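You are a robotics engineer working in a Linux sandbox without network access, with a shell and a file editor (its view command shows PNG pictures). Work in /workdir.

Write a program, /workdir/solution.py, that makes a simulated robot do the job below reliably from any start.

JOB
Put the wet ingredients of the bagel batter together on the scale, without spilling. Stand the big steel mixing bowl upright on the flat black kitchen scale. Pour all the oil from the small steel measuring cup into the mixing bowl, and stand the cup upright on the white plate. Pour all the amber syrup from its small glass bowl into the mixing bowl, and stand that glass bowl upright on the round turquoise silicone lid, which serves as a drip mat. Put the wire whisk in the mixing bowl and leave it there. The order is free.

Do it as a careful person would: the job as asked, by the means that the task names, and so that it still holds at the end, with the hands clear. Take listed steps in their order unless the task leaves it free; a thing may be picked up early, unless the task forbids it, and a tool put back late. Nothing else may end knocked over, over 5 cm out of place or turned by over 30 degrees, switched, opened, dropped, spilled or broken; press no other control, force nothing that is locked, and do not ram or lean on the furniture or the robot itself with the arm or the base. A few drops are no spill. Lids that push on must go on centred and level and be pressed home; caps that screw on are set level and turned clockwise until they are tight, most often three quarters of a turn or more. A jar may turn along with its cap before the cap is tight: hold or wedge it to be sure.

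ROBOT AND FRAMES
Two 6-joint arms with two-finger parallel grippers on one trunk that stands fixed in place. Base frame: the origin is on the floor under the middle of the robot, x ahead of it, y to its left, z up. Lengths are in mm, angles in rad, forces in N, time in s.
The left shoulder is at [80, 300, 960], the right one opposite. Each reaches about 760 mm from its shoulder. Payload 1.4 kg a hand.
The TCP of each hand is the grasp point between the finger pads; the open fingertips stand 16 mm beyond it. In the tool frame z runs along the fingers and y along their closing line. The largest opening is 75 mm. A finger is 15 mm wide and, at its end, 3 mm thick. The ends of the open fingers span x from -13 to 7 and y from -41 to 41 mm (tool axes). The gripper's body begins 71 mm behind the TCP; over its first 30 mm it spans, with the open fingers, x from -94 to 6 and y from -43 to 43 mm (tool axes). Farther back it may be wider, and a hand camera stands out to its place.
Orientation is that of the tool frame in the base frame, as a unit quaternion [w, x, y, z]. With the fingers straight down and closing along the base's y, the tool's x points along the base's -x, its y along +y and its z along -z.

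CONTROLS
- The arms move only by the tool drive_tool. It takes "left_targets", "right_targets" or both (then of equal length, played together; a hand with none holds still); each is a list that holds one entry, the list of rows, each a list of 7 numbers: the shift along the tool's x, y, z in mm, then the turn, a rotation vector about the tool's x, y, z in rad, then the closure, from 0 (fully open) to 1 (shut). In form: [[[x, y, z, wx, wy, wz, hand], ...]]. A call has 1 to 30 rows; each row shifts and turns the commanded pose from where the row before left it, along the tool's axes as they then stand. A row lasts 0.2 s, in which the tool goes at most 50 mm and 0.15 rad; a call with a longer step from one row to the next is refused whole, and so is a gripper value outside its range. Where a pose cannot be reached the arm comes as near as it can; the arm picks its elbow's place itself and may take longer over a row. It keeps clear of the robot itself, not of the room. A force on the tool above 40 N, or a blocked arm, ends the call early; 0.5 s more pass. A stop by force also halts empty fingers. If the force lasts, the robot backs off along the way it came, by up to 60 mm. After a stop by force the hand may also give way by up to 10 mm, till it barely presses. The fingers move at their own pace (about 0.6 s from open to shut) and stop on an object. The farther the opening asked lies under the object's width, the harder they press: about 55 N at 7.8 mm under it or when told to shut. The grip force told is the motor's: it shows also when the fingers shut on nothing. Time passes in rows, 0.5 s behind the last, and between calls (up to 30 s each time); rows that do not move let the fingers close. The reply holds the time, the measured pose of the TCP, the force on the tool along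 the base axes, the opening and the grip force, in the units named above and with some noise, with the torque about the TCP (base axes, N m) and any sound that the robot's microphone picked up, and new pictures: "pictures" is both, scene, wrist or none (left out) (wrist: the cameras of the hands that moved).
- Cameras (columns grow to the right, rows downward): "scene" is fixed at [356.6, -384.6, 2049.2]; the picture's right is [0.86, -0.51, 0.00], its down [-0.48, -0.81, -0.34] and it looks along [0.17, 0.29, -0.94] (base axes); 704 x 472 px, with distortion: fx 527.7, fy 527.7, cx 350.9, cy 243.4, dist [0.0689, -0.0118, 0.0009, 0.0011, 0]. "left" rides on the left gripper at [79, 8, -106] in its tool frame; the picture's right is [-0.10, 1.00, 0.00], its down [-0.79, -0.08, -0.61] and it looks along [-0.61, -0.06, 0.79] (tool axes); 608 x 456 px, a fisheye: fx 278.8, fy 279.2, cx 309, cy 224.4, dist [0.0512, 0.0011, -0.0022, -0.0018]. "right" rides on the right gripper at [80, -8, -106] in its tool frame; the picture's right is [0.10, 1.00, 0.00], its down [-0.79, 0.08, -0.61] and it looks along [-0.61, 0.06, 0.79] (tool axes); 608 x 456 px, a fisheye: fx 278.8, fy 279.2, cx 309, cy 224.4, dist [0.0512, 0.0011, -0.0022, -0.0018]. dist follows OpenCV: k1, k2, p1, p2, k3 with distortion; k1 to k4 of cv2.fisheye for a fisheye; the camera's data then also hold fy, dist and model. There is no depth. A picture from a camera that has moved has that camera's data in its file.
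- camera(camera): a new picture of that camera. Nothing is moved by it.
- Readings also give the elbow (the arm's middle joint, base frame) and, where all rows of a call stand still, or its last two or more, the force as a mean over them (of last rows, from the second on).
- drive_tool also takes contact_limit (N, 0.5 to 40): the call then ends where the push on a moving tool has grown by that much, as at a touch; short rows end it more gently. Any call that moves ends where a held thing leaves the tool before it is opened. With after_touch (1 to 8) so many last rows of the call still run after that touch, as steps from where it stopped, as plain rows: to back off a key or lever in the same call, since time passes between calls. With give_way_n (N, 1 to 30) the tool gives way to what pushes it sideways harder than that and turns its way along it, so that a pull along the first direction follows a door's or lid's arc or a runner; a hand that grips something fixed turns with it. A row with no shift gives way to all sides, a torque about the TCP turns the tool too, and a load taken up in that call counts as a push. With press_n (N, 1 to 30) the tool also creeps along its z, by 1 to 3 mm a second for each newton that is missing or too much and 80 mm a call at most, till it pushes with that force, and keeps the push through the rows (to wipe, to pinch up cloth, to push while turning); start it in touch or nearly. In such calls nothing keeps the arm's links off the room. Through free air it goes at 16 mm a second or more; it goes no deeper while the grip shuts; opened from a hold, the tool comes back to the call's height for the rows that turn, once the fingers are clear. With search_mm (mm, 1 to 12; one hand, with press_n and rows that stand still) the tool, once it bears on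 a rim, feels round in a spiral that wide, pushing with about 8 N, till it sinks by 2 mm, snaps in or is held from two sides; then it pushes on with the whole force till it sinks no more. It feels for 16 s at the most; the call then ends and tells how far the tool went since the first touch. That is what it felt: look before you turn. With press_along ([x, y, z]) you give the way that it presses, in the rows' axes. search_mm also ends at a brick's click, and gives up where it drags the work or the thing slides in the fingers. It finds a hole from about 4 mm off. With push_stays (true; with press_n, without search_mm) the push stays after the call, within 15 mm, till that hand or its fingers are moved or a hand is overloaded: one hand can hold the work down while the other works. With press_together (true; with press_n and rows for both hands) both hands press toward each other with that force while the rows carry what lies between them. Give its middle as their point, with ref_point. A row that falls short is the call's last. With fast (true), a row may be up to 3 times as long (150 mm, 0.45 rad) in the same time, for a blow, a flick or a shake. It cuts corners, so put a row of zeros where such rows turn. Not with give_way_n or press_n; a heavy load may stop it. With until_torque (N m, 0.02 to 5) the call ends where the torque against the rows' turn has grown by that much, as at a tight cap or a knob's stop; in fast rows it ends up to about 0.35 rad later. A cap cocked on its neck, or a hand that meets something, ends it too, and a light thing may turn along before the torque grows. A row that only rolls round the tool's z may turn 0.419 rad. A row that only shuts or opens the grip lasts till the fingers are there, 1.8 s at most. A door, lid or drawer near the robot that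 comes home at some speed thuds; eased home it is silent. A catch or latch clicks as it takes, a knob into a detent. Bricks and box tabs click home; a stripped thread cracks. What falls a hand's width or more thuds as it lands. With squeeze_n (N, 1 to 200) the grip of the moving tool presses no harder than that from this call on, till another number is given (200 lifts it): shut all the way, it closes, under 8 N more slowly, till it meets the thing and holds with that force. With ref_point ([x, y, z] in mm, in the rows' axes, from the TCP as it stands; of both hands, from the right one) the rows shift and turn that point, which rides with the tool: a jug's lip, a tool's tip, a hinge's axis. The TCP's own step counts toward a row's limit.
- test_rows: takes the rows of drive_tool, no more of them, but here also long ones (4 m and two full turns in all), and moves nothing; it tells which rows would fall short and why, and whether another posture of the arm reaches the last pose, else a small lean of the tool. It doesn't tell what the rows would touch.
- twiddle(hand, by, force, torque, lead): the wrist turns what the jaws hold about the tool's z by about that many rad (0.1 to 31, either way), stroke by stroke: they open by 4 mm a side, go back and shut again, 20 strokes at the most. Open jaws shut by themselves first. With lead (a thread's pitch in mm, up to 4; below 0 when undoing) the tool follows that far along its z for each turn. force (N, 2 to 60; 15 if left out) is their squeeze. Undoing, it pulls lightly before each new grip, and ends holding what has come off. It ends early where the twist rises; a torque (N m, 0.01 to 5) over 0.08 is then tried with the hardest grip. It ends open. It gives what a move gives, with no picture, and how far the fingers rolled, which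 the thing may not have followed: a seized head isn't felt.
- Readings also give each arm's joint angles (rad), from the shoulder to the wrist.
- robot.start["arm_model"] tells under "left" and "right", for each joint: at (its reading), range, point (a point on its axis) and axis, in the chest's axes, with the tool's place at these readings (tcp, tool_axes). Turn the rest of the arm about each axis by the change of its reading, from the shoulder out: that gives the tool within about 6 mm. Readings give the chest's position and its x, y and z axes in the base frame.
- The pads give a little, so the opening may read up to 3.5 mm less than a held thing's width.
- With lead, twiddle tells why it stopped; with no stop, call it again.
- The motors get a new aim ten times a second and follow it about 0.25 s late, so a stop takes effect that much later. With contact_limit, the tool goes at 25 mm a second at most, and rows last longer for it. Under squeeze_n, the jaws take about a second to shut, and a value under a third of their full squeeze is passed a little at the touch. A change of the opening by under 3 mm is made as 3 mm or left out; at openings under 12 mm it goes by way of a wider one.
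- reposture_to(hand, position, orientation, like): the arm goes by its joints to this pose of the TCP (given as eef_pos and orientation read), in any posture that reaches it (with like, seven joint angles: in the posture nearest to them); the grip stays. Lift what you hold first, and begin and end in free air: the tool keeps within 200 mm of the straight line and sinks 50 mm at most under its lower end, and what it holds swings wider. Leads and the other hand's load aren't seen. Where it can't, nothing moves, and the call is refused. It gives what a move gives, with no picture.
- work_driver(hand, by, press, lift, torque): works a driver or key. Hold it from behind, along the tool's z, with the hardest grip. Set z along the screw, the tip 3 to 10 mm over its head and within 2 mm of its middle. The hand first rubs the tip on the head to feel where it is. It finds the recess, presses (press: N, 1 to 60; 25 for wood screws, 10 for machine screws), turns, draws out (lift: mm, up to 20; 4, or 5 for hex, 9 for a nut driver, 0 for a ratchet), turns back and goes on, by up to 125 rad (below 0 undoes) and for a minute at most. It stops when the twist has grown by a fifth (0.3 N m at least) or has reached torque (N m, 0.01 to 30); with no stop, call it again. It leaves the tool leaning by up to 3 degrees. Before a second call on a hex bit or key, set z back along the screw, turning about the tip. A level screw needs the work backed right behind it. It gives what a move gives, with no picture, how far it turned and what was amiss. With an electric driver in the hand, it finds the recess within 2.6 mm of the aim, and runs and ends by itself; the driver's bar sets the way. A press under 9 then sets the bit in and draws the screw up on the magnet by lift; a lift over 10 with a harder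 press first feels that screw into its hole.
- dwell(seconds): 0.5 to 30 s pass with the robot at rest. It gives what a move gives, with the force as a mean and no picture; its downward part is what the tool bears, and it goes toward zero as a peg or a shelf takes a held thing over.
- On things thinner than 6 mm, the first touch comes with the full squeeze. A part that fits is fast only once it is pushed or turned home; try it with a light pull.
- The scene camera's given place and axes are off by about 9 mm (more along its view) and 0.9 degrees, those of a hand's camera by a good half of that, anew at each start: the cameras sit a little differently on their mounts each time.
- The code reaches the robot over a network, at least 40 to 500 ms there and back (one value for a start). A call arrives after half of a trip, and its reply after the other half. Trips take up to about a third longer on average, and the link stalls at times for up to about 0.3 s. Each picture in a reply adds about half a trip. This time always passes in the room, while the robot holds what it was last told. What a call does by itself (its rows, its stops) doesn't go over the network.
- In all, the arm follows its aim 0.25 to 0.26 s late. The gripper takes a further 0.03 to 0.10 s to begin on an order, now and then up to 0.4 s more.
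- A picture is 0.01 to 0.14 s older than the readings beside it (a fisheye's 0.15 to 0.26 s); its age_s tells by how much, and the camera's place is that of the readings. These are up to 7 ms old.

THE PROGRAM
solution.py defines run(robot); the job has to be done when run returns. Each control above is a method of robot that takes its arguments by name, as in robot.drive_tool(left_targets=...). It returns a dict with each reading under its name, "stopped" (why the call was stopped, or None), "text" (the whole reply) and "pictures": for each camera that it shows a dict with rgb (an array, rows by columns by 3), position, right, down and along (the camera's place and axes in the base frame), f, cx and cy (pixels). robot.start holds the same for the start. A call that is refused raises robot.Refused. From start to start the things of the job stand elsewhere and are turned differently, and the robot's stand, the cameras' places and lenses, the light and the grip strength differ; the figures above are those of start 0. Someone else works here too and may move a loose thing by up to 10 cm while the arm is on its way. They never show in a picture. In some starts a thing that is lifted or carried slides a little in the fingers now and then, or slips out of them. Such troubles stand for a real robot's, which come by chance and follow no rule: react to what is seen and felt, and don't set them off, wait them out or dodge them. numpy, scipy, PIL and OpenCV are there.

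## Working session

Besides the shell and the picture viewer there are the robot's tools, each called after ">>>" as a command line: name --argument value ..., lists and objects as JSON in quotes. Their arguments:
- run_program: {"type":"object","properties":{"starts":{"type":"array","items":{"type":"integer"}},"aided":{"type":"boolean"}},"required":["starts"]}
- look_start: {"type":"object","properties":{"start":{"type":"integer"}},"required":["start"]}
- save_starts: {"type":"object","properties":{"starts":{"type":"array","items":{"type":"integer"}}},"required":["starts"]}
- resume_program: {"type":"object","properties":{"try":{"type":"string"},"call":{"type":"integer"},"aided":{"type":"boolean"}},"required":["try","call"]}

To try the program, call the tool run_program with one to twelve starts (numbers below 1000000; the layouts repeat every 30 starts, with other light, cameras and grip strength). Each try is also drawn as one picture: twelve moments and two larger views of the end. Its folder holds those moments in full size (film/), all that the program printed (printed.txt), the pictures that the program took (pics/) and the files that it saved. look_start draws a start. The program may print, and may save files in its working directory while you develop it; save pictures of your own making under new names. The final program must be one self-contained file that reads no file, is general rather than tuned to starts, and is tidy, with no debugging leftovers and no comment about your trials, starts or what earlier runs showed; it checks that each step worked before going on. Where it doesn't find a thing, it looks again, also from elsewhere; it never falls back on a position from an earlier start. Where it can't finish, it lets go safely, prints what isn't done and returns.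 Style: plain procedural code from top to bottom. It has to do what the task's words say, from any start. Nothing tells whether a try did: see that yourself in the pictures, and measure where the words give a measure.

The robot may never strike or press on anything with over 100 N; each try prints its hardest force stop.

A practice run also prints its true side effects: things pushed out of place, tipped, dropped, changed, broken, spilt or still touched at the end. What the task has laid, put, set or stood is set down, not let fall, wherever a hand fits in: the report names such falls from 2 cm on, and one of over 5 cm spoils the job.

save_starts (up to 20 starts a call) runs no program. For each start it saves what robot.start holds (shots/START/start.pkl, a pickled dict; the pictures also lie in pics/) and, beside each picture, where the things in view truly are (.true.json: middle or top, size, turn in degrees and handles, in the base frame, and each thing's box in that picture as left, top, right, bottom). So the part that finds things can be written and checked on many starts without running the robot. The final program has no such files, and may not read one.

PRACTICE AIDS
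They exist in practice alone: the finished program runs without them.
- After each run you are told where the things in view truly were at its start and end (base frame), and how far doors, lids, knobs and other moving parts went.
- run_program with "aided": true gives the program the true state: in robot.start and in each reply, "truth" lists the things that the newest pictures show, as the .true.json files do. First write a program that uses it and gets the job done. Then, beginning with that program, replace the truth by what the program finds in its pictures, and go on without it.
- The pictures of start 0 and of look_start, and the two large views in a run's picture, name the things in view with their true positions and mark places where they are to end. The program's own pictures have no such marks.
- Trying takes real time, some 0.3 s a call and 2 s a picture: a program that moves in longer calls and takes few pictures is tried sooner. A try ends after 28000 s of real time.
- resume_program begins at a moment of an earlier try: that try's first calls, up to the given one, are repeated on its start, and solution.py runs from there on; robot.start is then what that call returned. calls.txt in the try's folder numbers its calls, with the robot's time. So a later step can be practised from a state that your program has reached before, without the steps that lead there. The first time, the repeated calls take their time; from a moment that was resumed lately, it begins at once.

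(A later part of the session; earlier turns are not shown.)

```bash
cd /workdir && sed -n 1,480p solution.py
```

```text
"""Stand the mixing bowl on the scale, pour syrup and oil into it and lay the whisk in it.

The scene camera finds the things, and a hand's camera corrects their places before each grip.
Every vessel is pinched by its wall. Lengths are in mm, angles in rad.
"""
import itertools

import cv2
import numpy as np
from scipy.spatial.transform import Rotation

DEG = np.pi / 180
UP = np.array([0.0, 0.0, 1.0])
FLAT = np.array([1.0, 1.0, 0.0])


class Setback(Exception):
    """A step did not work as planned."""


# ---------------------------------------------------------------- small mathematics
# Most functions take whole arrays of vectors, poses or joint angles at once.


def turn(vector):
    """Rotation matrices of rotation vectors."""
    vector = np.array(vector, float)
    return Rotation.from_rotvec(vector.reshape(-1, 3)).as_matrix().reshape(vector.shape + (3,))


def turn_of(matrix):
    """Rotation vectors of rotation matrices."""
    return Rotation.from_matrix(np.array(matrix).reshape(-1, 3, 3)).as_rotvec().reshape(matrix.shape[:-1])


def about(axis, angle):
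    return turn(np.multiply.outer(angle, np.eye(3)[axis]))


def apply(matrix, vector):
    return (matrix @ np.asarray(vector, float)[..., None])[..., 0]


def inverse(matrix):
    return np.swapaxes(matrix, -1, -2)


def norm(vector):
    return np.sqrt(np.einsum("...i,...i", vector, vector))


def unit(vector):
    return vector / (norm(vector)[..., None] + 1e-9)


def level(angle):
    """Horizontal unit vectors with these headings."""
    return np.stack([np.cos(angle), np.sin(angle), np.zeros_like(angle)], -1)


def heading_of(vector):
    return np.arctan2(vector[..., 1], vector[..., 0])


def tilt_of(axes):
    return np.arccos(np.clip(axes[..., 2, 2], -1, 1))


def short_of(value, wanted):
    return np.maximum(wanted - value, 0)


def grid(*values):
    """All combinations of the values, as one array for each."""
    return np.array(list(itertools.product(*values)), float).T


def search(cost, guess, spread, rounds=10, count=160):
    """The parameters of least cost and that cost, by breeding the best samples with ever less noise."""
    random = np.random.default_rng(0)
    best, spread = np.array(guess, float, ndmin=2), np.array(spread, float)
    for share in np.geomspace(1, 0.04, rounds):
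        one, two, three = best[random.integers(len(best), size=(3, count))]
        bred = one + random.random((count, 1))**2 * (two - three) + share * spread * random.standard_normal(one.shape)
        tried = np.vstack([best, bred])
        costs = cost(tried)
        best = tried[np.argsort(costs)[:count // 8]]
    return best[0], costs.min()


# ---------------------------------------------------------------- kinematics
# An arm is a dict. Its "skew" and "sag" tell how the hand truly lies against its readings.

BASES = {"left": np.array([60.0, 300, 960]), "right": np.array([60.0, -300, 960])}
UPPER_ARM, FOREARM, WRIST_LINK = 264.0, 252.25, 74.0
WRIST_TO_TCP = np.array([44.0, 0.0, 166.3])
LINK_TO_TOOL = np.array([[0.0, 0, 1], [0, 1, 0], [-1, 0, 0]])
ELBOW_ZERO = 1.811
JOINT_LOW = np.array([-2.583, -1.536, ELBOW_ZERO - np.pi / 2, -1.536, 0.035, -2.059])
JOINT_HIGH = np.array([3.019, 2.059, 3.054, 1.536, 3.107, 2.059])
JOINT_SPARE = np.array([0.01, 0.01, 0.22, 0.01, 0.01, 0.01])
LONGEST_SPAN = 511.0  # of shoulder to forearm's end; a straighter arm reads forces that are not there
SHOULDER = np.eye(6)[1]


def arm_chain(arm, q):
    """Shoulder, elbow, forearm's end, wrist, wrist link's axes, TCP and tool axes, as read."""
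    side, q = arm["side"], np.moveaxis(q, -1, 0)
    plane = about(2, side * q[0])
    shoulder = arm["base"] + 20 * plane[..., 0]
    elbow = shoulder + UPPER_ARM * (plane @ about(1, q[1] - np.pi / 2))[..., 0]
    end = elbow + FOREARM * (plane @ about(1, q[1] + q[2] - ELBOW_ZERO))[..., 0]
    link = plane @ about(1, q[1] + q[2] + q[3] - np.pi / 2)
    wrist = end + WRIST_LINK * link[..., 0]
    axes = link @ about(2, side * (np.pi / 2 - q[4])) @ about(0, side * q[5]) @ LINK_TO_TOOL
    return shoulder, elbow, end, wrist, link, wrist + axes @ WRIST_TO_TCP, axes


def tool_pose(arm, q):
    """Where the hand truly is at these joint angles: TCP and tool axes."""
    position, axes = arm_chain(arm, q)[5:]
    return position - arm["sag"] * UP, axes @ arm["skew"]


def solve_arm(arm, position, axes):
    """Joint angles for tool poses, and the slack left to the arm's limits (mm or degrees)."""
    side, axes = arm["side"], axes @ arm["skew"].T
    wrist = position + arm["sag"] * UP - axes @ WRIST_TO_TCP - arm["base"]
    heading = heading_of(wrist)
    m = about(2, -heading) @ axes @ LINK_TO_TOOL.T
    yaw = np.arcsin(np.clip(m[..., 1, 0], -1, 1))
    pitch = np.arctan2(-m[..., 2, 0], m[..., 0, 0])
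    roll = np.arctan2(-m[..., 1, 2], m[..., 1, 1])
    out = norm(wrist[..., :2]) - 20 - WRIST_LINK * np.cos(pitch)
    up = wrist[..., 2] + WRIST_LINK * np.sin(pitch)
    span = np.hypot(out, up)
    bend = np.arccos((np.clip(span, 100, LONGEST_SPAN)**2 - UPPER_ARM**2 - FOREARM**2) / (2 * UPPER_ARM * FOREARM))
    upper = np.arctan2(-up, out) - np.arctan2(FOREARM * np.sin(bend), UPPER_ARM + FOREARM * np.cos(bend))
    q = np.stack([side * heading, upper + np.pi / 2, bend + ELBOW_ZERO - np.pi / 2,
                  pitch - upper - bend + np.pi / 2 - ELBOW_ZERO, np.pi / 2 - side * yaw, side * roll], -1)
    to_limits = np.delete(np.minimum(q - JOINT_LOW, JOINT_HIGH - q), 2, -1).min(-1) / DEG
    return q, np.minimum.reduce([LONGEST_SPAN + 1 - span, span - 170, to_limits, 75 - np.abs(yaw) / DEG])


def raised(arm, q, height):
    """Joint angles with the hand higher by a turn of the shoulder alone, which is the truest move."""
    reach = norm((arm_chain(arm, q)[5] - arm["base"]) * FLAT) - 20
    return q - np.multiply.outer(height / np.maximum(reach, 200), SHOULDER)


# ---------------------------------------------------------------- shapes and clearance
# A thing is a pose (at, axes): the middle of its underside, or for the whisk that of its axis.
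# x runs toward the cup's handle, the whisk's wires and the scale's far end.

COUNTER, COUNTER_EDGE, BACK_ROW = 910.0, 380.0, 865.0
HEIGHT = {"bowl": 125.0, "cup": 52.0, "glass": 50.0, "lid": 20.0, "plate": 20.0, "scale": 18.0, "whisk": 0.0, "spot": 0.0}
RADIUS = {"bowl": 129.0, "cup": 39.0, "glass": 42.0, "lid": 57.0, "plate": 99.0, "scale": 139.0, "spot": 0.0}
SEAT = {"scale": np.array([18.0, 0, 18]), "lid": np.array([0.0, 0, 20]), "plate": np.array([0.0, 0, 8])}
TARGET = {"bowl": "scale", "glass": "lid", "cup": "plate", "whisk": "bowl"}
LEEWAY = {"bowl": 25.0, "glass": 19.0, "cup": 45.0, "spot": 50.0}
DRAIN_TIME = {"glass": 22.0, "cup": 8.0}
PROFILE = {
    "bowl": np.array([[0, 6], [54.5, 6], [76, 21], [99, 46], [113, 76], [120, 121], [127, 122.0]]),
    "cup": np.array([[0, 2], [34, 2], [35.5, 46], [37, 50.0]]),
    "glass": np.array([[0, 2], [20, 2], [32, 15], [37.5, 30], [39.8, 48.0]]),
}
SCALE_HALF = np.array([110.0, 85.0])
CUP_HANDLE = np.array([[x, 0, 50, 9.0] for x in range(48, 121, 12)])
WHISK_BALLS = np.array([[x, 0, 0, 10.0] for x in range(-134, -13, 15)]
                       + [[5, 0, 0, 9], [25, 0, 0, 13], [52, 0, 0, 20], [85, 0, 0, 26], [117, 0, 0, 27]])
WHISK_HANDLE, WHISK_GRIP, WHISK_BALLOON = np.array([[-76, 0, 0], [-95, 0, 0], [117, 0, 0.0]])
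WHISK_HEIGHT, WHISK_SLOPE, WHISK_LEAN = 19.3, 3.7 * DEG, 35 * DEG
WHISK_DROOPS = np.array([15, 30]) * DEG
SMALL_RING, LARGE_RING = (level(np.arange(0, 360, step) * DEG) for step in (45, 20))


def shell_balls(name):
    """Balls (x, y, z, radius) that cover a thing, in its own frame."""
    if name == "whisk":
        return WHISK_BALLS
    ring = LARGE_RING if name == "bowl" else SMALL_RING
    balls = np.vstack([np.c_[ring * r + UP * z, np.full(len(ring), 2)] for r, z in PROFILE[name][[1, -3, -1]]])
    return np.vstack([balls, CUP_HANDLE]) if name == "cup" else balls


def finger_balls(opening):
    back = np.array([0, 8, 16, 26, 38, 52.0])
    low, high, thick = 5 + 0.1 * back, -2 - 0.75 * back, np.interp(back, [0, 12, 52], [3, 4.5, 14])
    edges = [np.c_[x, y + 0 * back, 16 - back, 0 * back] for x, y in ((low, 0), (low, thick), (high, 0))]
    one = np.vstack(edges + [[[0, 16, -58, 15], [-30, 10, -58, 15], [-62, 10, -62, 13]]]) + [0, opening / 2, 0, 0]
    return np.vstack([one, one * [1, -1, 1, 1]])


def hand_balls(arm):
    """The gripper's body, the wrist's barrel, the camera's stalk and the camera, in the tool frame."""
    body = [[x, y, -80, 18] for x in (-10, -44, -78) for y in (-28, 28)]
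    barrel = [[-44, 0, z, 32] for z in (-112, -145, -180)]
    y = -8.0 * arm["side"]
    return np.array(body + barrel + [[10, y, -128, 7], [35, y, -124, 7], [58, y, -120, 7], [86, y, -115, 16 + arm["berth"]]])


def placed(balls, position, axes):
    """Balls of a frame in the base frame: middles (poses x balls x 3) and radii."""
    return position[..., None, :] + balls[:, :3] @ inverse(axes), balls[:, 3]


def arm_balls(arm, q):
    """Balls that cover an arm up to its fingers: ten on the upper arm and forearm first, the camera last."""
    shoulder, elbow, end, wrist, link = arm_chain(arm, q)[:5]
    along = unit(end - elbow)
    root = elbow + 14 * along + 58 * np.cross(along, link[..., 1])
    links = [shoulder + (elbow - shoulder) * t for t in (0.5, 0.75)] + [elbow]
    links += [root + (end - root) * t for t in np.linspace(0, 1, 7)] + [wrist + 65 * link[..., 2]]
    hand, radii = placed(hand_balls(arm), *tool_pose(arm, q))
    return np.concatenate([np.stack(links, -2), hand], -2), np.r_[36, 36, 42, [32] * 6, 36, 40, radii]


def box_distance(outside):
    """Signed distance to a box, from how far a point lies beyond each pair of its sides."""
    return norm(np.maximum(outside, 0)) + np.minimum(outside.max(-1), 0)


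def distance_to(name, local):
    """Distance to a thing from points in its own frame."""
    if name == "whisk":
        return (norm(local[..., None, :] - WHISK_BALLS[::2, :3]) - WHISK_BALLS[::2, 3] - 3).min(-1)
    above = np.abs(local[..., 2:] - HEIGHT[name] / 2) - HEIGHT[name] / 2
    radial = norm(local[..., :2])[..., None]
    if name == "scale":
        return box_distance(np.concatenate([np.abs(local[..., :2]) - SCALE_HALF - 11, above], -1))
    if name not in PROFILE:
        return box_distance(np.concatenate([radial - RADIUS[name], above], -1))
    start, step = PROFILE[name][:-1], np.diff(PROFILE[name], axis=0)
    offset = np.concatenate([radial, local[..., 2:]], -1)[..., None, :] - start
    share = np.clip((offset * step).sum(-1) / (step**2).sum(-1), 0, 1)
    distance = norm(offset - share[..., None] * step).min(-1) - 2
    if name == "cup":
        return np.minimum(distance, box_distance(np.abs(local - [82, 0, 50]) - [45, 10, 2]))
    return distance


def gap(middles, radii, things, counter=True):
    """Least room between the balls and the things, the counter and what stands at its back."""
    room = np.full(middles.shape[:-1], 200.0)
    if counter:
        room = box_distance(np.stack([COUNTER_EDGE - middles[..., 0], middles[..., 2] - COUNTER], -1))
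        room = np.minimum(room, box_distance(middles[..., ::2] * [-1, 1] + [BACK_ROW, -COUNTER - 130]))
    for name, (at, axes) in things.items():
        near = norm(middles - at - UP * HEIGHT[name] / 2) - radii < (140 if name == "glass" else 220)
        room[near] = np.minimum(room[near], distance_to(name, (middles[near] - at) @ axes))
    return (room - radii).min(-1)


def without(things, *names):
    return {name: pose for name, pose in things.items() if name not in names}


def standing(things, name, pose):
    """The upright pose at the height of what it stands on there: its target or the counter."""
    place = pose[0] * FLAT + COUNTER * UP
    if name in PROFILE and TARGET[name] in things:
        at, axes = things[TARGET[name]]
        place[..., 2] += SEAT[TARGET[name]][2] * (distance_to(TARGET[name], (place - at) @ axes + UP) < 0)
    return place, about(2, heading_of(pose[1][:, 0]))


def on_target(pose):
    return pose[0][2] > COUNTER + 4


def seat_of(things, name):
    """The middle of a vessel's target, or the spot where the mixing bowl has to wait."""
    if name == "bowl" and "spot" in things:
        return things["spot"][0]
    at, axes = things[TARGET[name]]
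    return at + axes @ SEAT[TARGET[name]]


def in_place(things, name):
    """Whether a vessel stands on its seat, or the whisk leans in the mixing bowl."""
    if name not in things or TARGET[name] not in things:
        return False
    if name == "whisk":
        return norm(things[name][0] - things["bowl"][0] - 100 * UP) < 90
    return norm((things[name][0] - seat_of(things, name)) * FLAT) < LEEWAY["spot" if name == "bowl" and "spot" in things else name]


def room_around(arm, q, things, front=None):
    """Room around the arm and the balls in `front` (tool frame), and between camera and forearm."""
    middles, radii = arm_balls(arm, q)
    own = (norm(middles[..., :10, :] - middles[..., -1:, :]) - radii[:10] - radii[-1]).min(-1)
    room = np.minimum(gap(middles, radii, things), own - 10)
    return room if front is None else np.minimum(room, gap(*placed(front, *tool_pose(arm, q)), things))


def strain(arm, pose, things, front=None, margin=25, rises=0):
    """Joint angles for tool poses, and a cost for coming near the arm's limits or the things, there or higher up."""
    q, slack = solve_arm(arm, *pose)
    room = room_around(arm, np.stack([raised(arm, q, rise) for rise in np.ravel(rises)]), things, front).min(0)
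    return q, 6 * short_of(slack, 1.5) + 0.3 * short_of(slack, 10) + 4 * short_of(room, 6) + 0.5 * short_of(room, margin)


# A hold is the pose of a held thing in the tool frame.


def hold_of(tool, thing):
    return apply(inverse(tool[1]), thing[0] - tool[0]), inverse(tool[1]) @ thing[1]


def thing_pose(hold, tool):
    return tool[0] + apply(tool[1], hold[0]), tool[1] @ hold[1]


def holding_pose(hold, at, axes):
    """Tool poses that bring the held thing to these poses."""
    tool_axes = axes @ inverse(hold[1])
    return at - apply(tool_axes, hold[0]), tool_axes


def front_balls(arm):
    """The fingers and what they hold. The whisk may droop between them, so its wires take up the room under it, too."""
    if arm["holds"] is None:
        return finger_balls(arm["opening"])
    held = np.column_stack(placed(shell_balls(arm["holds"]), *arm["hold"]))
    droops = -WHISK_DROOPS * np.sign(arm["hold"][1][0, 0]) if arm["holds"] == "whisk" else []
    drooping = [np.column_stack(placed(held[-4:], np.zeros(3), about(1, droop))) for droop in droops]
    return np.vstack([finger_balls(12), held] + drooping)


# ---------------------------------------------------------------- motion
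# bot holds the robot, its last readings, the arms and the things. An arm's "aim" is its command.

FULL_OPENING = 75.0
PARKED = np.array([-0.75, -0.45, 1.45, 1.1, np.pi / 2, 0])
LEVERS = np.array([550, 550, 400, 240, 180, 120.0])
USUAL_SAG = 2.0
LOAD_SAG = {None: 0, "bowl": 38, "glass": 8, "cup": 8, "whisk": 6}


def joints(bot, arm):
    return np.delete(bot["readings"][arm["name"] + "_joint angles"], 2)


def hand_pose(bot, arm):
    return tool_pose(arm, joints(bot, arm))


def grip_width(bot, arm):
    return bot["readings"][arm["name"] + "_grip_width"]


def is_full(bot, name):
    return name in DRAIN_TIME and name not in bot["emptied"]


def anchor(bot, arm, q):
    """Command these joint angles outright, so that the rows which follow start from a known pose."""
    arm["aim"] = q
    position, axes = arm_chain(arm, q)[5:]
    x, y, z, w = Rotation.from_matrix(axes).as_quat()
    bot["readings"] = bot["robot"].reposture_to(hand=arm["name"], position=position.tolist(), orientation=[w, x, y, z],
                                                like=np.insert(q, 2, 0).tolist())


def drive(bot, arm, path, **options):
    """Command these joint angles, one set a row."""
    for first in range(0, len(path), 30):
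        part = np.vstack([arm["aim"], path[first:first + 30]])
        positions, axes = arm_chain(arm, part)[5:]
        back = inverse(axes[:-1])
        closure = np.full(len(back), 1 - arm["opening"] / FULL_OPENING)
        rows = np.c_[apply(back, np.diff(positions, axis=0)), turn_of(back @ axes[1:]), closure]
        bot["readings"] = bot["robot"].drive_tool(**{arm["name"] + "_targets": [rows.tolist()]}, **options)
        arm["aim"] = part[-1]
        stopped, (position, reached) = bot["readings"]["stopped"], arm_chain(arm, joints(bot, arm))[5:]
        astray = norm(position - positions[-1]) > 70 or norm(turn_of(reached.T @ axes[-1])) > 20 * DEG
        if stopped or astray:
            anchor(bot, arm, joints(bot, arm))
            raise Setback(f"the {arm['name']} arm: {stopped or 'it did not get through'}")


def follow(bot, arm, stops, speed=1.0):
    """Run through these joint angles, starting and ending softly; speed 1 peaks at 200 mm/s."""
    stops = np.vstack([arm["aim"], np.clip(stops, JOINT_LOW + JOINT_SPARE, JOINT_HIGH - JOINT_SPARE)])
    fine = np.vstack([stops[:1]] + [np.linspace(a, b, 20)[1:] for a, b in zip(stops, stops[1:])])
    positions, axes = arm_chain(arm, fine)[5:]
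    steps = np.maximum(norm(np.diff(positions, axis=0)) / 40, norm(turn_of(inverse(axes[:-1]) @ axes[1:])) / 0.12)
    length = np.r_[0, np.cumsum(steps + 1e-6)] / speed
    count = int(length[-1] + min(length[-1], 3)) + 1
    pace = np.minimum(np.minimum(np.arange(1, count + 1), np.arange(count, 0, -1)), 4)
    marks = np.r_[np.cumsum(pace) / pace.sum(), 1] * length[-1]
    drive(bot, arm, np.stack([np.interp(marks, length, joint) for joint in fine.T], -1))


def set_opening(bot, arm, opening, rows=4, **options):
    arm["opening"] = opening
    drive(bot, arm, np.tile(arm["aim"], (rows, 1)), **options)


def settle(bot, arm, goal, within=2.0, tries=9):
    """Move the command on, past the joints' friction, until the soft arm reads the goal."""
    wanted, before = tool_pose(arm, goal), None
    for _ in range(tries):
        now = joints(bot, arm)
        position, axes = tool_pose(arm, now)
        if norm(position - wanted[0]) < within and norm(turn_of(axes.T @ wanted[1])) < 1.5 * DEG:
            return
        step = goal - now
        if before is not None:
            stuck = (np.abs(now - before) < 0.3 * np.abs(step)) & (np.abs(step) * LEVERS > 1)
            step += stuck * np.sign(step) * 2 / LEVERS
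        before = now
        follow(bot, arm, goal + np.clip(arm["aim"] + step - goal, -0.1, 0.1), 0.4)


def lower(bot, arm, height, push=12):
    """Turn the shoulder until the TCP is down at this height, or bears on something."""
    sinking, stalled = False, 0
    for _ in range(24):
        before = hand_pose(bot, arm)[0][2]
        if before < height + 1 or stalled > (push if sinking else push + 30):
            return
        step = min(max(before - height - 8, 4), 25, before - height + 1)
        follow(bot, arm, raised(arm, arm["aim"], -step), 0.3)
        sunk = before - hand_pose(bot, arm)[0][2]
        sinking = sinking or sunk > 0.6 * step
        stalled = 0 if sunk > 0.6 * step else stalled + step - sunk


def via_points(arm, q):
    """Joint angles above, beside and behind a posture, with the hand as level as it is there."""
    position, axes = tool_pose(arm, q)
    up, back, aside = grid([25, 55, 100, 160, 230], [0, 50, 120, 220], [-0.15, 0, 0.15])
    inward = unit((arm["base"] - position) * FLAT)
    points, slack = solve_arm(arm, position + np.outer(up, UP) + np.outer(back, inward), axes)
    points[:, 0] += aside
    return np.vstack([points[slack > 2], raised(arm, q, np.array([30, 60, 120, 200])), np.r_[q[0], PARKED[1:]]])


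def find_route(bot, arm, start, goal, margin=28):
    """Stops on a short way to the goal that keeps the margin, or as much room as its two ends have.

    The whisk is carried over the counter rather than over the floor.
    """
    front, things, ends = front_balls(arm), bot["things"], np.array([start, goal])
    end_places, end_axes = tool_pose(arm, ends)
    end_room = room_around(arm, ends, things, front)

    def legs(a, b):
        q = np.linspace(*np.broadcast_arrays(a, b), 18, axis=-2)
        positions, axes = tool_pose(arm, q)
        room = room_around(arm, q, things, front)
        wanted = np.minimum(margin, (end_room + 0.25 * norm(positions[..., None, :] - end_places)).min(-1))
        lack = short_of(room, wanted - 2) + 10 * short_of(room, np.minimum(wanted - 4, 6))
        if is_full(bot, arm["holds"]):
            lack += 5 * short_of(max(tilt_of(end_axes @ arm["hold"][1]).max(), 19 * DEG), tilt_of(axes @ arm["hold"][1])) / DEG
        cost = norm((b - a) * LEVERS) + 40 * lack.max(-1)
        if arm["holds"] == "whisk":
            cost += 5 * short_of(thing_pose(arm["hold"], (positions, axes))[0][..., 0].min(-1), COUNTER_EDGE + 30)
        return cost, lack.max(-1)

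    if legs(start, goal)[1] == 0:
        return [goal]
    leaving, arriving = (np.vstack([q, via_points(arm, q)]) for q in ends)
    (out_cost, out_lack), (in_cost, in_lack) = legs(start, leaving), legs(arriving, goal)
    least = out_cost[:, None] + in_cost + norm((leaving[:, None] - arriving) * LEVERS)
    order = np.argsort(least, axis=None)
    best = (np.inf,)
    for batch in np.array_split(order[:900], 12):
        i, j = np.unravel_index(batch, least.shape)
        if least[i[0], j[0]] > best[0]:
            break
        cost, lack = legs(leaving[i], arriving[j])
        cost, lack = cost + out_cost[i] + in_cost[j], np.maximum.reduce([lack, out_lack[i], in_lack[j]])
        k = cost.argmin()
        best = min(best, (cost[k], lack[k], i[k], j[k]))
    if best[1] > 45:
        raise Setback(f"no free way for the {arm['name']} arm")
    return [leaving[best[2]], arriving[best[3]], goal]
```

```bash
cd /workdir && sed -n 480,960p solution.py
```

```text
def travel(bot, arm, goal):
    route = np.array(find_route(bot, arm, joints(bot, arm), goal))
    follow(bot, arm, raised(arm, route, LOAD_SAG[arm["holds"]]), 0.5 if arm["holds"] else 1.0)


def park(bot, arm):
    """Take the arm up and aside. How its hand truly lies has to be found anew after that."""
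    travel(bot, arm, PARKED)
    anchor(bot, arm, PARKED)
    arm["skew"], arm["sag"] = np.eye(3), USUAL_SAG


# ---------------------------------------------------------------- pictures and outlines
# A view is a picture's dict with "axes" (right, down and along as columns) and "lab" added.

RIM = {"bowl": (124.8, 124.0, 4.2, 1.2), "cup": (37.2, 50.6, 1.8, 1.4), "glass": (40.3, 48.5, 1.7, 1.5),
       "lid": (53.0, 16.0, 4.0, 4.0), "plate": (97.0, 18.0, 2.5, 2.0)}  # radius, height, half width, half depth
FLANK = {"bowl": np.array([[76, 19], [100, 45], [114, 75], [120.5, 110]]),
         "cup": np.array([[35.0, 4], [36.2, 46]]),
         "glass": np.array([[23, 2], [31, 10], [36, 19], [39, 29], [40.5, 43]])}
ARC = 6  # points in a piece of outline


def view_of(picture):
    axes = np.array([picture["right"], picture["down"], picture["along"]], float).T
    lab = cv2.cvtColor(cv2.GaussianBlur(np.asarray(picture["rgb"], np.float32) / 255, (0, 0), 0.6), cv2.COLOR_RGB2Lab)
    shown = np.pad(np.ones(np.subtract(lab.shape[:2], 6), np.float32), 3)
    return dict(picture, position=np.array(picture["position"], float), axes=turn(turn_of(axes)), lab=lab, shown=shown)


def scene_view(bot):
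    """A new picture of the scene camera, with the arms marked as not shown."""
    view = view_of(bot["robot"].camera(camera="scene")["pictures"]["scene"])
    view["position"] += bot["scene shift"]
    for arm in bot["arms"]:
        fingers = placed(finger_balls(grip_width(bot, arm)), *hand_pose(bot, arm))
        for middles, radii in (arm_balls(arm, joints(bot, arm)), fingers):
            sizes = (radii + 14) * view["f"] / norm(middles - view["position"])
            for spot, size in zip(pixels(view, middles), sizes):
                cv2.circle(view["shown"], (int(spot[0]), int(spot[1])), int(size), 0, -1)
    return view


def hand_view(bot, arm):
    """A new picture of a hand's camera at rest, placed where that camera truly is."""
    set_opening(bot, arm, arm["opening"], 1, pictures="wrist")
    view, tool = view_of(bot["readings"]["pictures"][arm["name"]]), hand_pose(bot, arm)
    at, axes = hold_of(arm_chain(arm, joints(bot, arm))[5:], (view["position"], view["axes"]))
    view["position"], view["axes"] = thing_pose((at + arm["mount"], axes), tool)
    hide_fingers(view, tool, grip_width(bot, arm))
    return view


def hide_fingers(view, tool, width):
    finger = np.array([[4, 0, 16], [4, 4, 16], [5, 6, 4], [9, 13, -28], [9, 22, -45], [-40, 0, -36], [-80, 0, -60.0]])
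    body = grid([-90, 6], [-45, 45], [-100, -50]).T
    for corners in ((finger + [0, width / 2, 0]) * [1, -1, 1], finger + [0, width / 2, 0], body):
        cv2.fillConvexPoly(view["shown"], cv2.convexHull(np.int32(pixels(view, tool[0] + corners @ tool[1].T))), 0)


def pixels(view, points):
    """Where points of the base frame show in the picture."""
    x, y, z = np.moveaxis((points - view["position"]) @ view["axes"], -1, 0)
    k = view["dist"]
    if view["model"] == "fisheye":
        radial = np.hypot(x, y) + 1e-9
        angle = np.arctan2(radial, z)
        scale = angle * np.polyval([*k[3::-1], 1], angle**2) / radial
        u, v = x * scale, y * scale
    else:
        x, y = x / z, y / z
        square = x * x + y * y
        scale = np.polyval([k[4], k[1], k[0], 1], np.minimum(square, 2)) + 2 * (k[2] * y + k[3] * x)
        u, v = x * scale + k[3] * square, y * scale + k[2] * square
    return np.stack([view["cx"] + view["f"] * u, view["cy"] + view["fy"] * v], -1)


def read_at(image, spots):
    """The image's values at pixel places; zero outside of it."""
    flat = np.nan_to_num(spots.reshape(-1, 2), nan=-9).astype(np.float32)
    padded = np.pad(flat, ((0, -len(flat) % 512), (0, 0))).reshape(-1, 512, 2)
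    values = cv2.remap(image, padded, None, cv2.INTER_LINEAR)
    return values.reshape((-1,) + image.shape[2:])[:len(flat)].reshape(spots.shape[:-1] + image.shape[2:])


def straight_arcs(corners, pieces):
    """Arcs along the line between two corners (... x 2 x 3)."""
    share = np.linspace(0, 1, pieces * ARC).reshape(pieces, ARC, 1)
    return corners[..., None, :1, :] * (1 - share) + corners[..., None, 1:, :] * share


def outline(name, eye):
    """Arcs of a thing's outline in its own frame, for each eye (eyes x arcs x points x 3); NaN where hidden."""
    if name == "scale":
        sides = np.array([[[-98, 84, 16], [98, 84, 16]], [[109, -73, 16], [109, 73, 16.0]]])
        return straight_arcs(np.vstack([sides, sides * [-1, -1, 1]]), 3).reshape(1, -1, ARC, 3)
    radius, height, width, depth = RIM[name]
    facing, eyes = heading_of(eye)[:, None, None], eye[:, None, None]
    beside = name != "glass" and eye[0, 2] < 1.3 * height
    sweep = np.arccos(min(radius / norm(eye[0, :2]), 0.9)) if beside else np.pi
    outward = level(facing + sweep * np.linspace(-1, 1, 12 * ARC, endpoint=False).reshape(12, ARC))
    rim = radius * outward + height * UP
    aside = unit(np.cross(np.cross(UP, outward), rim - eyes))
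    reach = aside * [width, width, depth]
    aside = reach * [width, width, depth] / norm(reach)[..., None] + aside * short_of(norm(reach), norm(rim - eyes) / 480)[..., None]
    if name not in FLANK or eye[0, 2] > 600:
        return np.concatenate([rim - aside] + [rim + aside] * (name in FLANK), 1)

    def past_rim(points):
        """How far from the middle the lines of sight cross the rim's plane."""
        share = (height - points[..., 2:]) / np.maximum(eyes[..., 2:] - points[..., 2:], 1)
        return norm((points + share * (eyes - points)) * FLAT)[..., None]

    z = np.linspace(FLANK[name][0, 1], FLANK[name][-1, 1], 3 * ARC)
    r = np.interp(z, FLANK[name][:, 1], FLANK[name][:, 0])
    graze = (r - np.gradient(r, z) * (z - eye[:, 2:])) / norm(eye[:, :2])[:, None]
    graze = np.arccos(np.where(np.abs(graze) < 1, graze, np.nan))
    flanks = np.concatenate([r[:, None] * level(facing[:, 0] + side * graze) + z[:, None] * UP for side in (1, -1)], 1)
    flanks = flanks.reshape(-1, 6, ARC, 3)
    arcs = [rim - aside, rim + aside, np.where(past_rim(flanks) > radius, flanks, np.nan)]
    if name == "bowl" and not beside:
        floor = 54.5 * outward + 9 * UP
        arcs.append(np.where(past_rim(floor) < radius - width, floor, np.nan))
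    return np.concatenate(arcs, 1)


def slopes_of(view, blur):
    """How steeply the colour changes to the right and downward, with slow changes of the light taken out."""
    band = cv2.GaussianBlur(view["lab"], (0, 0), blur) - 0.6 * cv2.GaussianBlur(view["lab"], (0, 0), 2 * blur + 1.5)
    band *= np.float32([1.3, 1.95, 1.95]) * np.float32(blur + 1)
    return [cv2.Sobel(band, cv2.CV_32F, *order, scale=1 / 8) for order in ((1, 0), (0, 1))]


def in_picture(view, spots):
    return (read_at(view["shown"], spots) > 0.99).all(-1)


def edge_strength(view, slopes, arcs):
    """How clearly and evenly the picture changes across each arc, from 0 to 1."""
    spots = pixels(view, arcs)
    tangent = unit(np.gradient(spots, axis=-2)).astype(np.float32)
    across, down = (read_at(slope, spots) for slope in slopes)
    over = across * tangent[..., 1:] - down * tangent[..., :1]
    along = across * tangent[..., :1] + down * tangent[..., 1:]
    signal = norm(over.mean(-2))
    noise = np.sqrt((over.var(-2) + (along**2).mean(-2)).sum(-1))
    return np.where(in_picture(view, spots), signal / (signal + noise + 3), 0.2)


def fit_pose(view, name, guess, spread, pivot=None):
    """The pose that fits a thing's outline best near a guess, and how well it does (0 to 1).

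    The spread tells how far it may be shifted along the guess's axes (mm), and turned about
    these axes through the pivot (degrees).
    """
    spread, pivot = np.array(spread, float) * [1, 1, 1, DEG, DEG, DEG], guess[0] if pivot is None else pivot

    def pose(x):
        swing = turn(x[..., 3:] * spread[3:] @ guess[1].T)
        return pivot + apply(swing, guess[0] - pivot) + x[..., :3] * spread[:3] @ guess[1].T, swing @ guess[1]

    def arcs(x):
        at, axes = pose(x)
        return outline(name, apply(inverse(axes), view["position"] - at)) @ inverse(axes)[:, None] + at[:, None, None]

    def fitted(start, blur, share, count):
        slopes = slopes_of(view, blur)
        return search(lambda x: 0.006 * (x**2).sum(-1) - edge_strength(view, slopes, arcs(x)).mean(-1),
                      start, share * (spread > 0), 12, count)

    stages = [(blur, 1.0, 700) for blur in (2.5, 1.6, 1.0)] if view["model"] == "fisheye" else [(1.0, 1.0, 100)]
    best = min((fitted(fitted(np.zeros(6), *stage)[0], 0.7, 0.3, 200) for stage in stages), key=lambda fit: fit[1])[0]
    shown = in_picture(view, pixels(view, arcs(best[None])))
    strength = edge_strength(view, slopes_of(view, 0.7), arcs(best[None]))
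    return pose(best), strength[shown].sum() / max(shown.sum(), 0.4 * shown.size)


def fit_handle(view, guess, leeway):
    """The whisk's pose, most likely within the leeway of a guess, and how well it fits: its handle shows streaks, stone does not."""
    cells = np.stack(np.meshgrid(np.arange(-190, 190, 1.5), np.arange(-130, 130, 1.5), [0.0], indexing="ij"), -1)[:, :, 0]
    best = guess, 0
    for yaw in np.arange(-24, 25, 2) * DEG:
        axes = about(2, yaw) @ guess[1]
        points = guess[0] + guess[1] @ WHISK_HANDLE + cells @ axes.T
        spots = pixels(view, points + 5 * UP)
        free = cv2.erode(np.float32(read_at(view["shown"], spots) > 0.99), np.ones((7, 5)))
        light = np.log(read_at(view["lab"], spots)[..., 0] + 10)
        along, across = (cv2.blur(np.abs(cv2.Sobel(light, -1, *order)), (3, 5)) for order in ((0, 1), (1, 0)))
        streak = free * (across - along) / (across + along + 0.1)
        strip = cv2.blur(streak, (7, 73))
        beside = np.maximum(np.roll(strip, 13, 1), np.roll(strip, -13, 1)).clip(0)
        behind = np.roll(cv2.blur(streak, (11, 13)), 47, 0)
        score = cv2.blur(streak + 0.28 * (1 - free), (11, 73)) - 0.5 * beside - 0.2 * behind - 0.15 * (norm(cells) > 1.5 * leeway)
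        score *= points[..., 0] > COUNTER_EDGE + 15
        if score.max() > best[1]:
            best = (points.reshape(-1, 3)[score.argmax()] - axes @ WHISK_HANDLE, axes), score.max()
    return best


def calibrate_mount(bot, arm):
    """Find from the open fingers in its picture how far a hand's camera sits off its given place."""
    back = np.linspace(1, 44, 3 * ARC).reshape(3, ARC)
    outer = np.stack([4 + 0.1 * back, np.interp(back, [0, 12, 44], [3.95, 5.1, 11.2]), 16 - back], -1)
    inner = np.stack([0.5 - 0.75 * back, 0 * back - 0.7, 16 - back], -1)
    best = 0
    for posture in (PARKED, PARKED - [0, 0, 0, 0.5, 0, 0], PARKED + [0.7, 0, 0, 0, 0, 0]):
        follow(bot, arm, posture)
        view, (position, axes) = hand_view(bot, arm), hand_pose(bot, arm)
        view["shown"][3:-3, 3:-3] = 1
        finger = np.vstack([outer, inner]) + [0, grip_width(bot, arm) / 2, 0]
        edges, slopes = np.vstack([finger, finger * [1, -1, 1]]), slopes_of(view, 1.0)
        shift, cost = search(lambda x: -edge_strength(view, slopes, position + (edges + x[:, None, None]) @ axes.T).mean(-1),
                             np.zeros(3), np.full(3, 6), 12, 400)
        if -cost > best:
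            best, arm["mount"] = -cost, arm["mount"] - shift
        if best > 0.65:
            break
    follow(bot, arm, PARKED)


# ---------------------------------------------------------------- finding things from above

CELL = 3.0
MAP = np.stack(np.meshgrid(np.arange(300, 930, CELL), np.arange(-850, 850, CELL), [0.0], indexing="ij"), -1)[:, :, 0]
PATTERN = {  # cue, its height, the band that shows it, the band around it that does not
    "bowl": ("steel", 122, (92, 116), (122, 140)), "scale": ("dark", 16, (-90, -5), (5, 18)),
    "plate": ("white", 16, (0, 92), (106, 118)), "lid": ("teal", 18, (0, 50), (62, 72)),
    "glass": ("amber", 17, (0, 27), (38, 50)), "cup": ("olive", 18, (0, 24), (45, 56)),
}
LEAST_MATCH = {"bowl": 0.45, "scale": 0.45, "plate": 0.45, "lid": 0.7, "glass": 0.5, "cup": 0.78, "whisk": 0.65}
CLEAR_OUTLINE = 0.33


def ramp(value, low, high):
    return np.clip((value - low) / (high - low), 0, 1)


def cues_of(view):
    """Images of how well each pixel matches a kind of surface, judged against the counter."""
    stone = pixels(view, MAP[40:180:2, 160:400:2] + COUNTER * UP)
    stone = stone[read_at(view["shown"], stone) > 0.99]
    base = np.median(read_at(view["lab"], stone), axis=0)
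    light = view["lab"][..., 0] / base[0]
    a, b = ((view["lab"][..., i] - base[i] * light) * 62 / base[0] for i in (1, 2))
    rough = np.sqrt(cv2.GaussianBlur((light - cv2.GaussianBlur(light, (0, 0), 1.5))**2, (0, 0), 1.5))
    smooth = ramp(rough / np.median(read_at(rough, stone)), 0.7, 0.35)
    dark = ramp(light, 0.85, 0.6)
    cues = {"dark": dark, "steel": np.maximum(dark, smooth) if view["model"] == "fisheye" else dark,
            "white": smooth * ramp(light, 1.0, 1.12), "teal": ramp(-a - 0.3 * b, 4, 11),
            "amber": ramp(b, 28, 42), "olive": ramp(b - 1.5 * a, 5, 13) * ramp(b, 48, 38),
            "grey": ramp(np.hypot(a, b), 16, 10), "stone": 1 - smooth, "light": light}
    return {name: cue.astype(np.float32) for name, cue in cues.items()}


def free_cells(view, things, height):
    """Cells of the map at this height which neither the arms nor the things hide."""
    free = cv2.erode(read_at(view["shown"], pixels(view, MAP + height * UP)), np.ones((3, 3))) > 0.99
    for name, (at, axes) in things.items():
        top = at[2] + HEIGHT[name]
        if top >= height and name != "whisk":
            share = (view["position"][2] - top) / (view["position"][2] - height)
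            local = (view["position"] * (1 - share) + MAP * share - at) * FLAT @ axes + UP * (HEIGHT[name] - 1)
            free &= norm(local[..., :2]) > RADIUS[name] + 2 if name != "scale" else distance_to(name, local) > 2
    return free


def best_cell(view, scores, near, farthest):
    """Middle, index and score of the best cell of a stack of maps: on the counter, well in view, and near a place if one is given."""
    allowed = (MAP[..., 0] > COUNTER_EDGE - 10) & (MAP[..., 0] < farthest)
    if view["model"] == "fisheye":
        allowed &= norm(MAP + COUNTER * UP - view["position"]) < 560
    if near is not None:
        allowed &= norm((MAP - near) * FLAT) < 220
    scores = np.where(allowed, scores, -1)
    index, row, column = np.unravel_index(scores.argmax(), scores.shape)
    return MAP[row, column], index, scores.max()


def mean_over(image, cells):
    """For each cell of a map, the mean over a pattern of cells around it."""
    return cv2.filter2D(np.float32(image), -1, np.float32(cells / cells.sum()))


def pattern_cells(yaw):
    steps = np.arange(-66, 67) * CELL
    return np.stack(np.meshgrid(steps, steps, indexing="ij"), -1) @ about(2, yaw)[:2, :2]


def find_by_surface(view, cues, name, others, near):
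    """A thing's rough pose and how well it matches, by a patch of its colour and size."""
    cue, height, *bands = PATTERN[name]
    floor = COUNTER if near is None else near[2]
    free = free_cells(view, others, floor + height)
    image = free * read_at(cues[cue], pixels(view, MAP + (floor + height) * UP))
    yaws, scores = np.arange(-30, 31, 6) * DEG if name == "scale" else np.zeros(1), []
    for yaw in yaws:
        out = box_distance(np.abs(pattern_cells(yaw)) - SCALE_HALF) if name == "scale" else norm(pattern_cells(yaw))
        parts = [(out >= low) & (out < high) for low, high in bands]
        inside, around = (mean_over(image, part) / (0.3 + 0.7 * mean_over(free, part)) for part in parts)
        scores.append(inside - around)
    at, index, score = best_cell(view, np.array(scores), near, BACK_ROW - 10)
    return (at + floor * UP, about(2, yaws[index])), score


def find_whisk(view, cues, others, near):
    """The whisk's handle is a bright, even bar on speckled stone; its wires streak on from one end."""
    light, grey = (read_at(cues[cue], pixels(view, MAP + (COUNTER + 14) * UP)) for cue in ("light", "grey"))
    free = free_cells(view, others, COUNTER + 14)
    bright = grey * ramp(100 * light / (cv2.medianBlur(np.uint8(np.clip(100 * light, 0, 255)), 21) + 1.0), 1.0, 1.2)
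    slope = np.stack([cv2.Sobel(light, -1, 0, 1), cv2.Sobel(light, -1, 1, 0)], -1)
    slope /= np.median(norm(slope[40:180][free[40:180]]))
    yaws, scores = np.arange(0, 180, 3) * DEG, []
    for yaw in yaws:
        lengthwise, crosswise = np.moveaxis(np.abs(slope @ about(2, yaw)[:2, :2]), -1, 0)
        bar = np.where(free, bright + ramp(lengthwise, 0.7, 0.1), 0.8)
        streak = free * grey * (crosswise - lengthwise) / (crosswise + lengthwise + 0.5)
        along, across = np.moveaxis(pattern_cells(yaw), -1, 0)
        middle, short = np.abs(across) < 4.5, np.abs(along) < 56
        left, right = (mean_over(bar, short & (np.abs(across - aside) < 6)) for aside in (19, -19))
        ends = mean_over(bar, middle & (np.abs(np.abs(along) - 69) < 7))
        handle = 0.5 * mean_over(bar, middle & short) - 0.4 * np.maximum(left, right) - 0.1 * ends
        for way in (1, -1):
            wires = mean_over(streak, np.abs(across) < np.interp(way * along, [64, 170, 198], [6, 28, 20], 0, 0))
            scores.append(handle + 2 * np.minimum(wires, 0.17))
    at, index, score = best_cell(view, np.array(scores), near, 720)
    yaw = yaws[index // 2] + np.pi * (index % 2)
    return (at + 78 * level(yaw) + (COUNTER + WHISK_HEIGHT) * UP, about(2, yaw) @ about(1, -WHISK_SLOPE)), score


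def find_by_rim(view, name, others, last):
    """A small vessel's pose by its rim, and how clearly that shows; away from the last pose it has to be clearer."""
    near = (norm((MAP - last[0]) * FLAT) < 130) & (MAP[..., 0] < max(BACK_ROW - 20, last[0][0] + 10))
    at = standing(others, name, (MAP[near], last[1]))[0]
    rim = at[:, None, None] + outline(name, view["position"] - last[0][None])
    clarity = edge_strength(view, slopes_of(view, 1.0), rim).mean(-1) - 0.08 * ramp(norm(at - last[0]), 12, 40)
    clarity *= free_cells(view, without(others, TARGET[name]), COUNTER + 10)[near]
    return (at[clarity.argmax()], last[1]), clarity.max()


def find_spot(view, things):
    """The nearest bare stone where the mixing bowl is out of the arm's way to the glass and the lid, or None."""
    base = min(BASES.values(), key=lambda base: norm(things["lid"][0] - base))
    cells = MAP + COUNTER * UP
    stone = read_at(cues_of(view)["stone"] * view["shown"], pixels(view, cells))
    stone[norm(cells - things["bowl"][0]) < 150] = 1
    good = (mean_over(stone, norm(pattern_cells(0)) < 100) > 0.8) & (MAP[..., 0] > COUNTER_EDGE + 110) & (norm(cells - base) < 600)
    for name, (at, axes) in without(things, "bowl").items():
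        good &= distance_to(name, (cells - at) @ axes) > 120
        if name in ("glass", "lid"):
            good &= np.abs((cells - base) @ np.cross(UP, unit((at - base) * FLAT))) > 200
    return min(cells[good], key=lambda cell: norm(cell - things["bowl"][0]), default=None)


def find_bar(view, hub, edge, shifts):
    """The heading in which a bar with this edge stands out from a hub, and how clearly it shows."""
    yaws, shifts = grid(np.arange(0, 360, 2) * DEG, shifts)
    arcs = straight_arcs(np.array([edge, np.multiply(edge, [1, -1, 1])]), 3).reshape(-1, ARC, 3)
    arcs = (arcs + shifts[:, None, None, None] * [0, 1, 0]) @ inverse(about(2, yaws))[:, None]
    strength = edge_strength(view, slopes_of(view, 0.7), hub + arcs).mean(-1)
    return yaws[strength.argmax()], strength.max()


def leaning_whisk(bowl, heading, roll=0.0):
    """The whisk's pose with its wires on the mixing bowl's floor and its handle on the rim."""
    axes = about(2, heading) @ about(1, WHISK_LEAN) @ about(0, roll)
    return bowl + 32 * level(heading) + 32 * UP - axes @ WHISK_BALLOON, axes


def find_small_vessel(bot, view, cues, name, others):
    """The cup's or the glass's rough pose, or None: by its liquid or, where that is gone or drowned by glare, by its rim."""
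    last = bot["things"].get(name)
    pose, match = find_by_surface(view, cues, name, others, last and last[0])
    if match > LEAST_MATCH[name]:
        bot["emptied"].discard(name)
        return pose
    if not last and view["model"] == "fisheye":
        return None
    glaring = {key: np.maximum(cue, ramp(cues["light"], 1.25, 1.4)) for key, cue in cues.items()}
    pose, clarity = find_by_rim(view, name, others, last or find_by_surface(view, glaring, name, others, None)[0])
    return pose if clarity > CLEAR_OUTLINE + (0 if last else 0.15) else None


def fit_standing(view, things, name, guess):
    return fit_pose(view, name, standing(things, name, guess), (6, 6, 0, 0, 0, 3 * (name == "scale")))


def find_large_thing(view, cues, things, name, others):
    """The pose of the mixing bowl or of a target, or None. Half hidden, it may fit better where it was seen last."""
    last = things.get(name)
    pose, match = find_by_surface(view, cues, name, others, last and last[0])
    if match < LEAST_MATCH[name]:
        return None
    pose, clarity = fit_standing(view, things, name, pose)
    if last:
        unmoved, clarity_there = fit_standing(view, things, name, last)
        if clarity_there > max(clarity, CLEAR_OUTLINE):
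            return unmoved
    return pose


def find(bot, view, cues, name):
    """A thing's pose in a view from above, or None if it does not show."""
    things = bot["things"]
    held = {arm["holds"]: thing_pose(arm["hold"], hand_pose(bot, arm)) for arm in bot["arms"] if arm["holds"]}
    others, near = without({**things, **held}, name), things[name][0] if name in things else None
    if name == "whisk":
        if near is not None and near[2] > COUNTER + 40 and "bowl" in things and view["model"] != "fisheye":
            heading, clarity = find_bar(view, things["bowl"][0], [[72, 9, 108], [158, 9, 163]], np.arange(-18, 19, 6))
            if clarity > CLEAR_OUTLINE:
                return leaning_whisk(things["bowl"][0], heading + np.pi)
        pose, match = find_whisk(view, cues, others, near if near is not None and near[2] < COUNTER + 40 else None)
        return pose if match > LEAST_MATCH[name] else None
    if name not in DRAIN_TIME:
        return find_large_thing(view, cues, things, name, others)
    pose = find_small_vessel(bot, view, cues, name, others)
    if pose is None or any(norm(pose[0] - others[other][0]) < 70 for other in others if other in DRAIN_TIME):
        return None
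    at, axes = fit_standing(view, things, name, pose)[0]
    return at, about(2, find_bar(view, at, [[50, 8, 50], [118, 9, 50]], [0])[0]) if name == "cup" else axes


# ---------------------------------------------------------------- planning grips, rests and pours

WALL = {"bowl": (123.0, 21 * DEG, 26), "cup": (36.5, 2 * DEG, 13), "glass": (39.5, 7 * DEG, 13)}  # radius, flare, depth
OPENING = {"bowl": 62.0, "cup": 46.0, "glass": 48.0, "whisk": 56.0}
BEARABLE_LEAN = {"bowl": 2 * DEG, "cup": 5 * DEG, "glass": 8 * DEG}
POUR_TILTS = {"cup": (33, 54, 76, 97, 118, 18), "glass": (42, 61, 80, 99, 118, 18)}  # degrees; nothing flows before the first
POUR_RADIUS = 90.0
RISES = (0, 35, 75)


def pinch(name, thing, side, x):
    """Tool poses that pinch a vessel's wall, the holds that come of it, and how awkward they are.

    The fingers run along the wall, one way or the other by `side`. x holds the heading from the
    pinch to the vessel's middle, the fingers' dip, and their lean, twist and shift against the wall.
    """
    radius, flare, depth = WALL[name]
    heading, dip, lean, twist, shift = np.moveaxis(x[..., :5], -1, 0)
    inward, cos, sin = level(heading), np.cos(dip)[..., None], np.sin(dip)[..., None]
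    down, along = inward * np.sin(flare) - UP * np.cos(flare), side * np.cross(inward, UP)
    ahead, under = cos * along + sin * down, cos * down - sin * along
    axes = np.stack([under, np.cross(ahead, under), ahead], -1)
    pivot = thing[0] + UP * HEIGHT[name] - radius * inward + depth / 3 * down
    lever = depth * (2 / 3 * down + 0.45 * along * cos / np.maximum(sin, 0.3)) - 16 * ahead
    swing = about(2, twist) @ turn(side * along * lean[..., None])
    pose = pivot + apply(swing, lever + 30 * shift[..., None] * axes[..., 1]), swing @ axes
    awkward = (lean**2 + twist**2) / BEARABLE_LEAN[name]**2 + (dip / DEG - 33)**2 / 36 + 36 * shift**2
    return pose, hold_of((pivot + lever, axes), thing), awkward


def handle_grip(name, thing, side, x):
    """As pinch, for the whisk's handle; x holds the fingers' slant along it and their roll about it."""
    slant, roll = x[..., 0], x[..., 1]
    axes = thing[1] @ about(0, roll) @ about(1, slant) @ np.diag([-side, side, -1.0])
    pose = thing[0] + thing[1] @ WHISK_GRIP - 6 * axes[..., 2], axes
    return pose, hold_of(pose, thing), (slant / DEG / 12)**2 + (roll / DEG / 5)**2


def grip_of(name, thing, side, x):
    return (handle_grip if name == "whisk" else pinch)(name, thing, side, x)


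def sinking_cost(arm, things, name, pose, front=None):
    """What speaks against tool poses that are reached from above; the light mixing bowl gets a wide berth."""
    q, cost = strain(arm, pose, things, front, 24, RISES)
    if name == "bowl":
        return cost
    balls = arm_balls(arm, np.stack([raised(arm, q, rise) for rise in RISES]))
    return cost + 4 * short_of(gap(*balls, {"bowl": things["bowl"]}, False).min(0), 26 if name == "whisk" else 16)


def grip_cost(arm, things, name, pose):
    """What speaks against these tool poses for a grip; the fingers need play on their way down."""
    fingers, radii = placed(finger_balls(OPENING[name]), *pose)
    room = gap(fingers, radii, without(things, name), counter=name != "whisk")
    cost = sinking_cost(arm, things, name, pose) + 4 * short_of(room, 5) + 0.5 * short_of(room, 15)
    if name == "whisk":
        return cost
```

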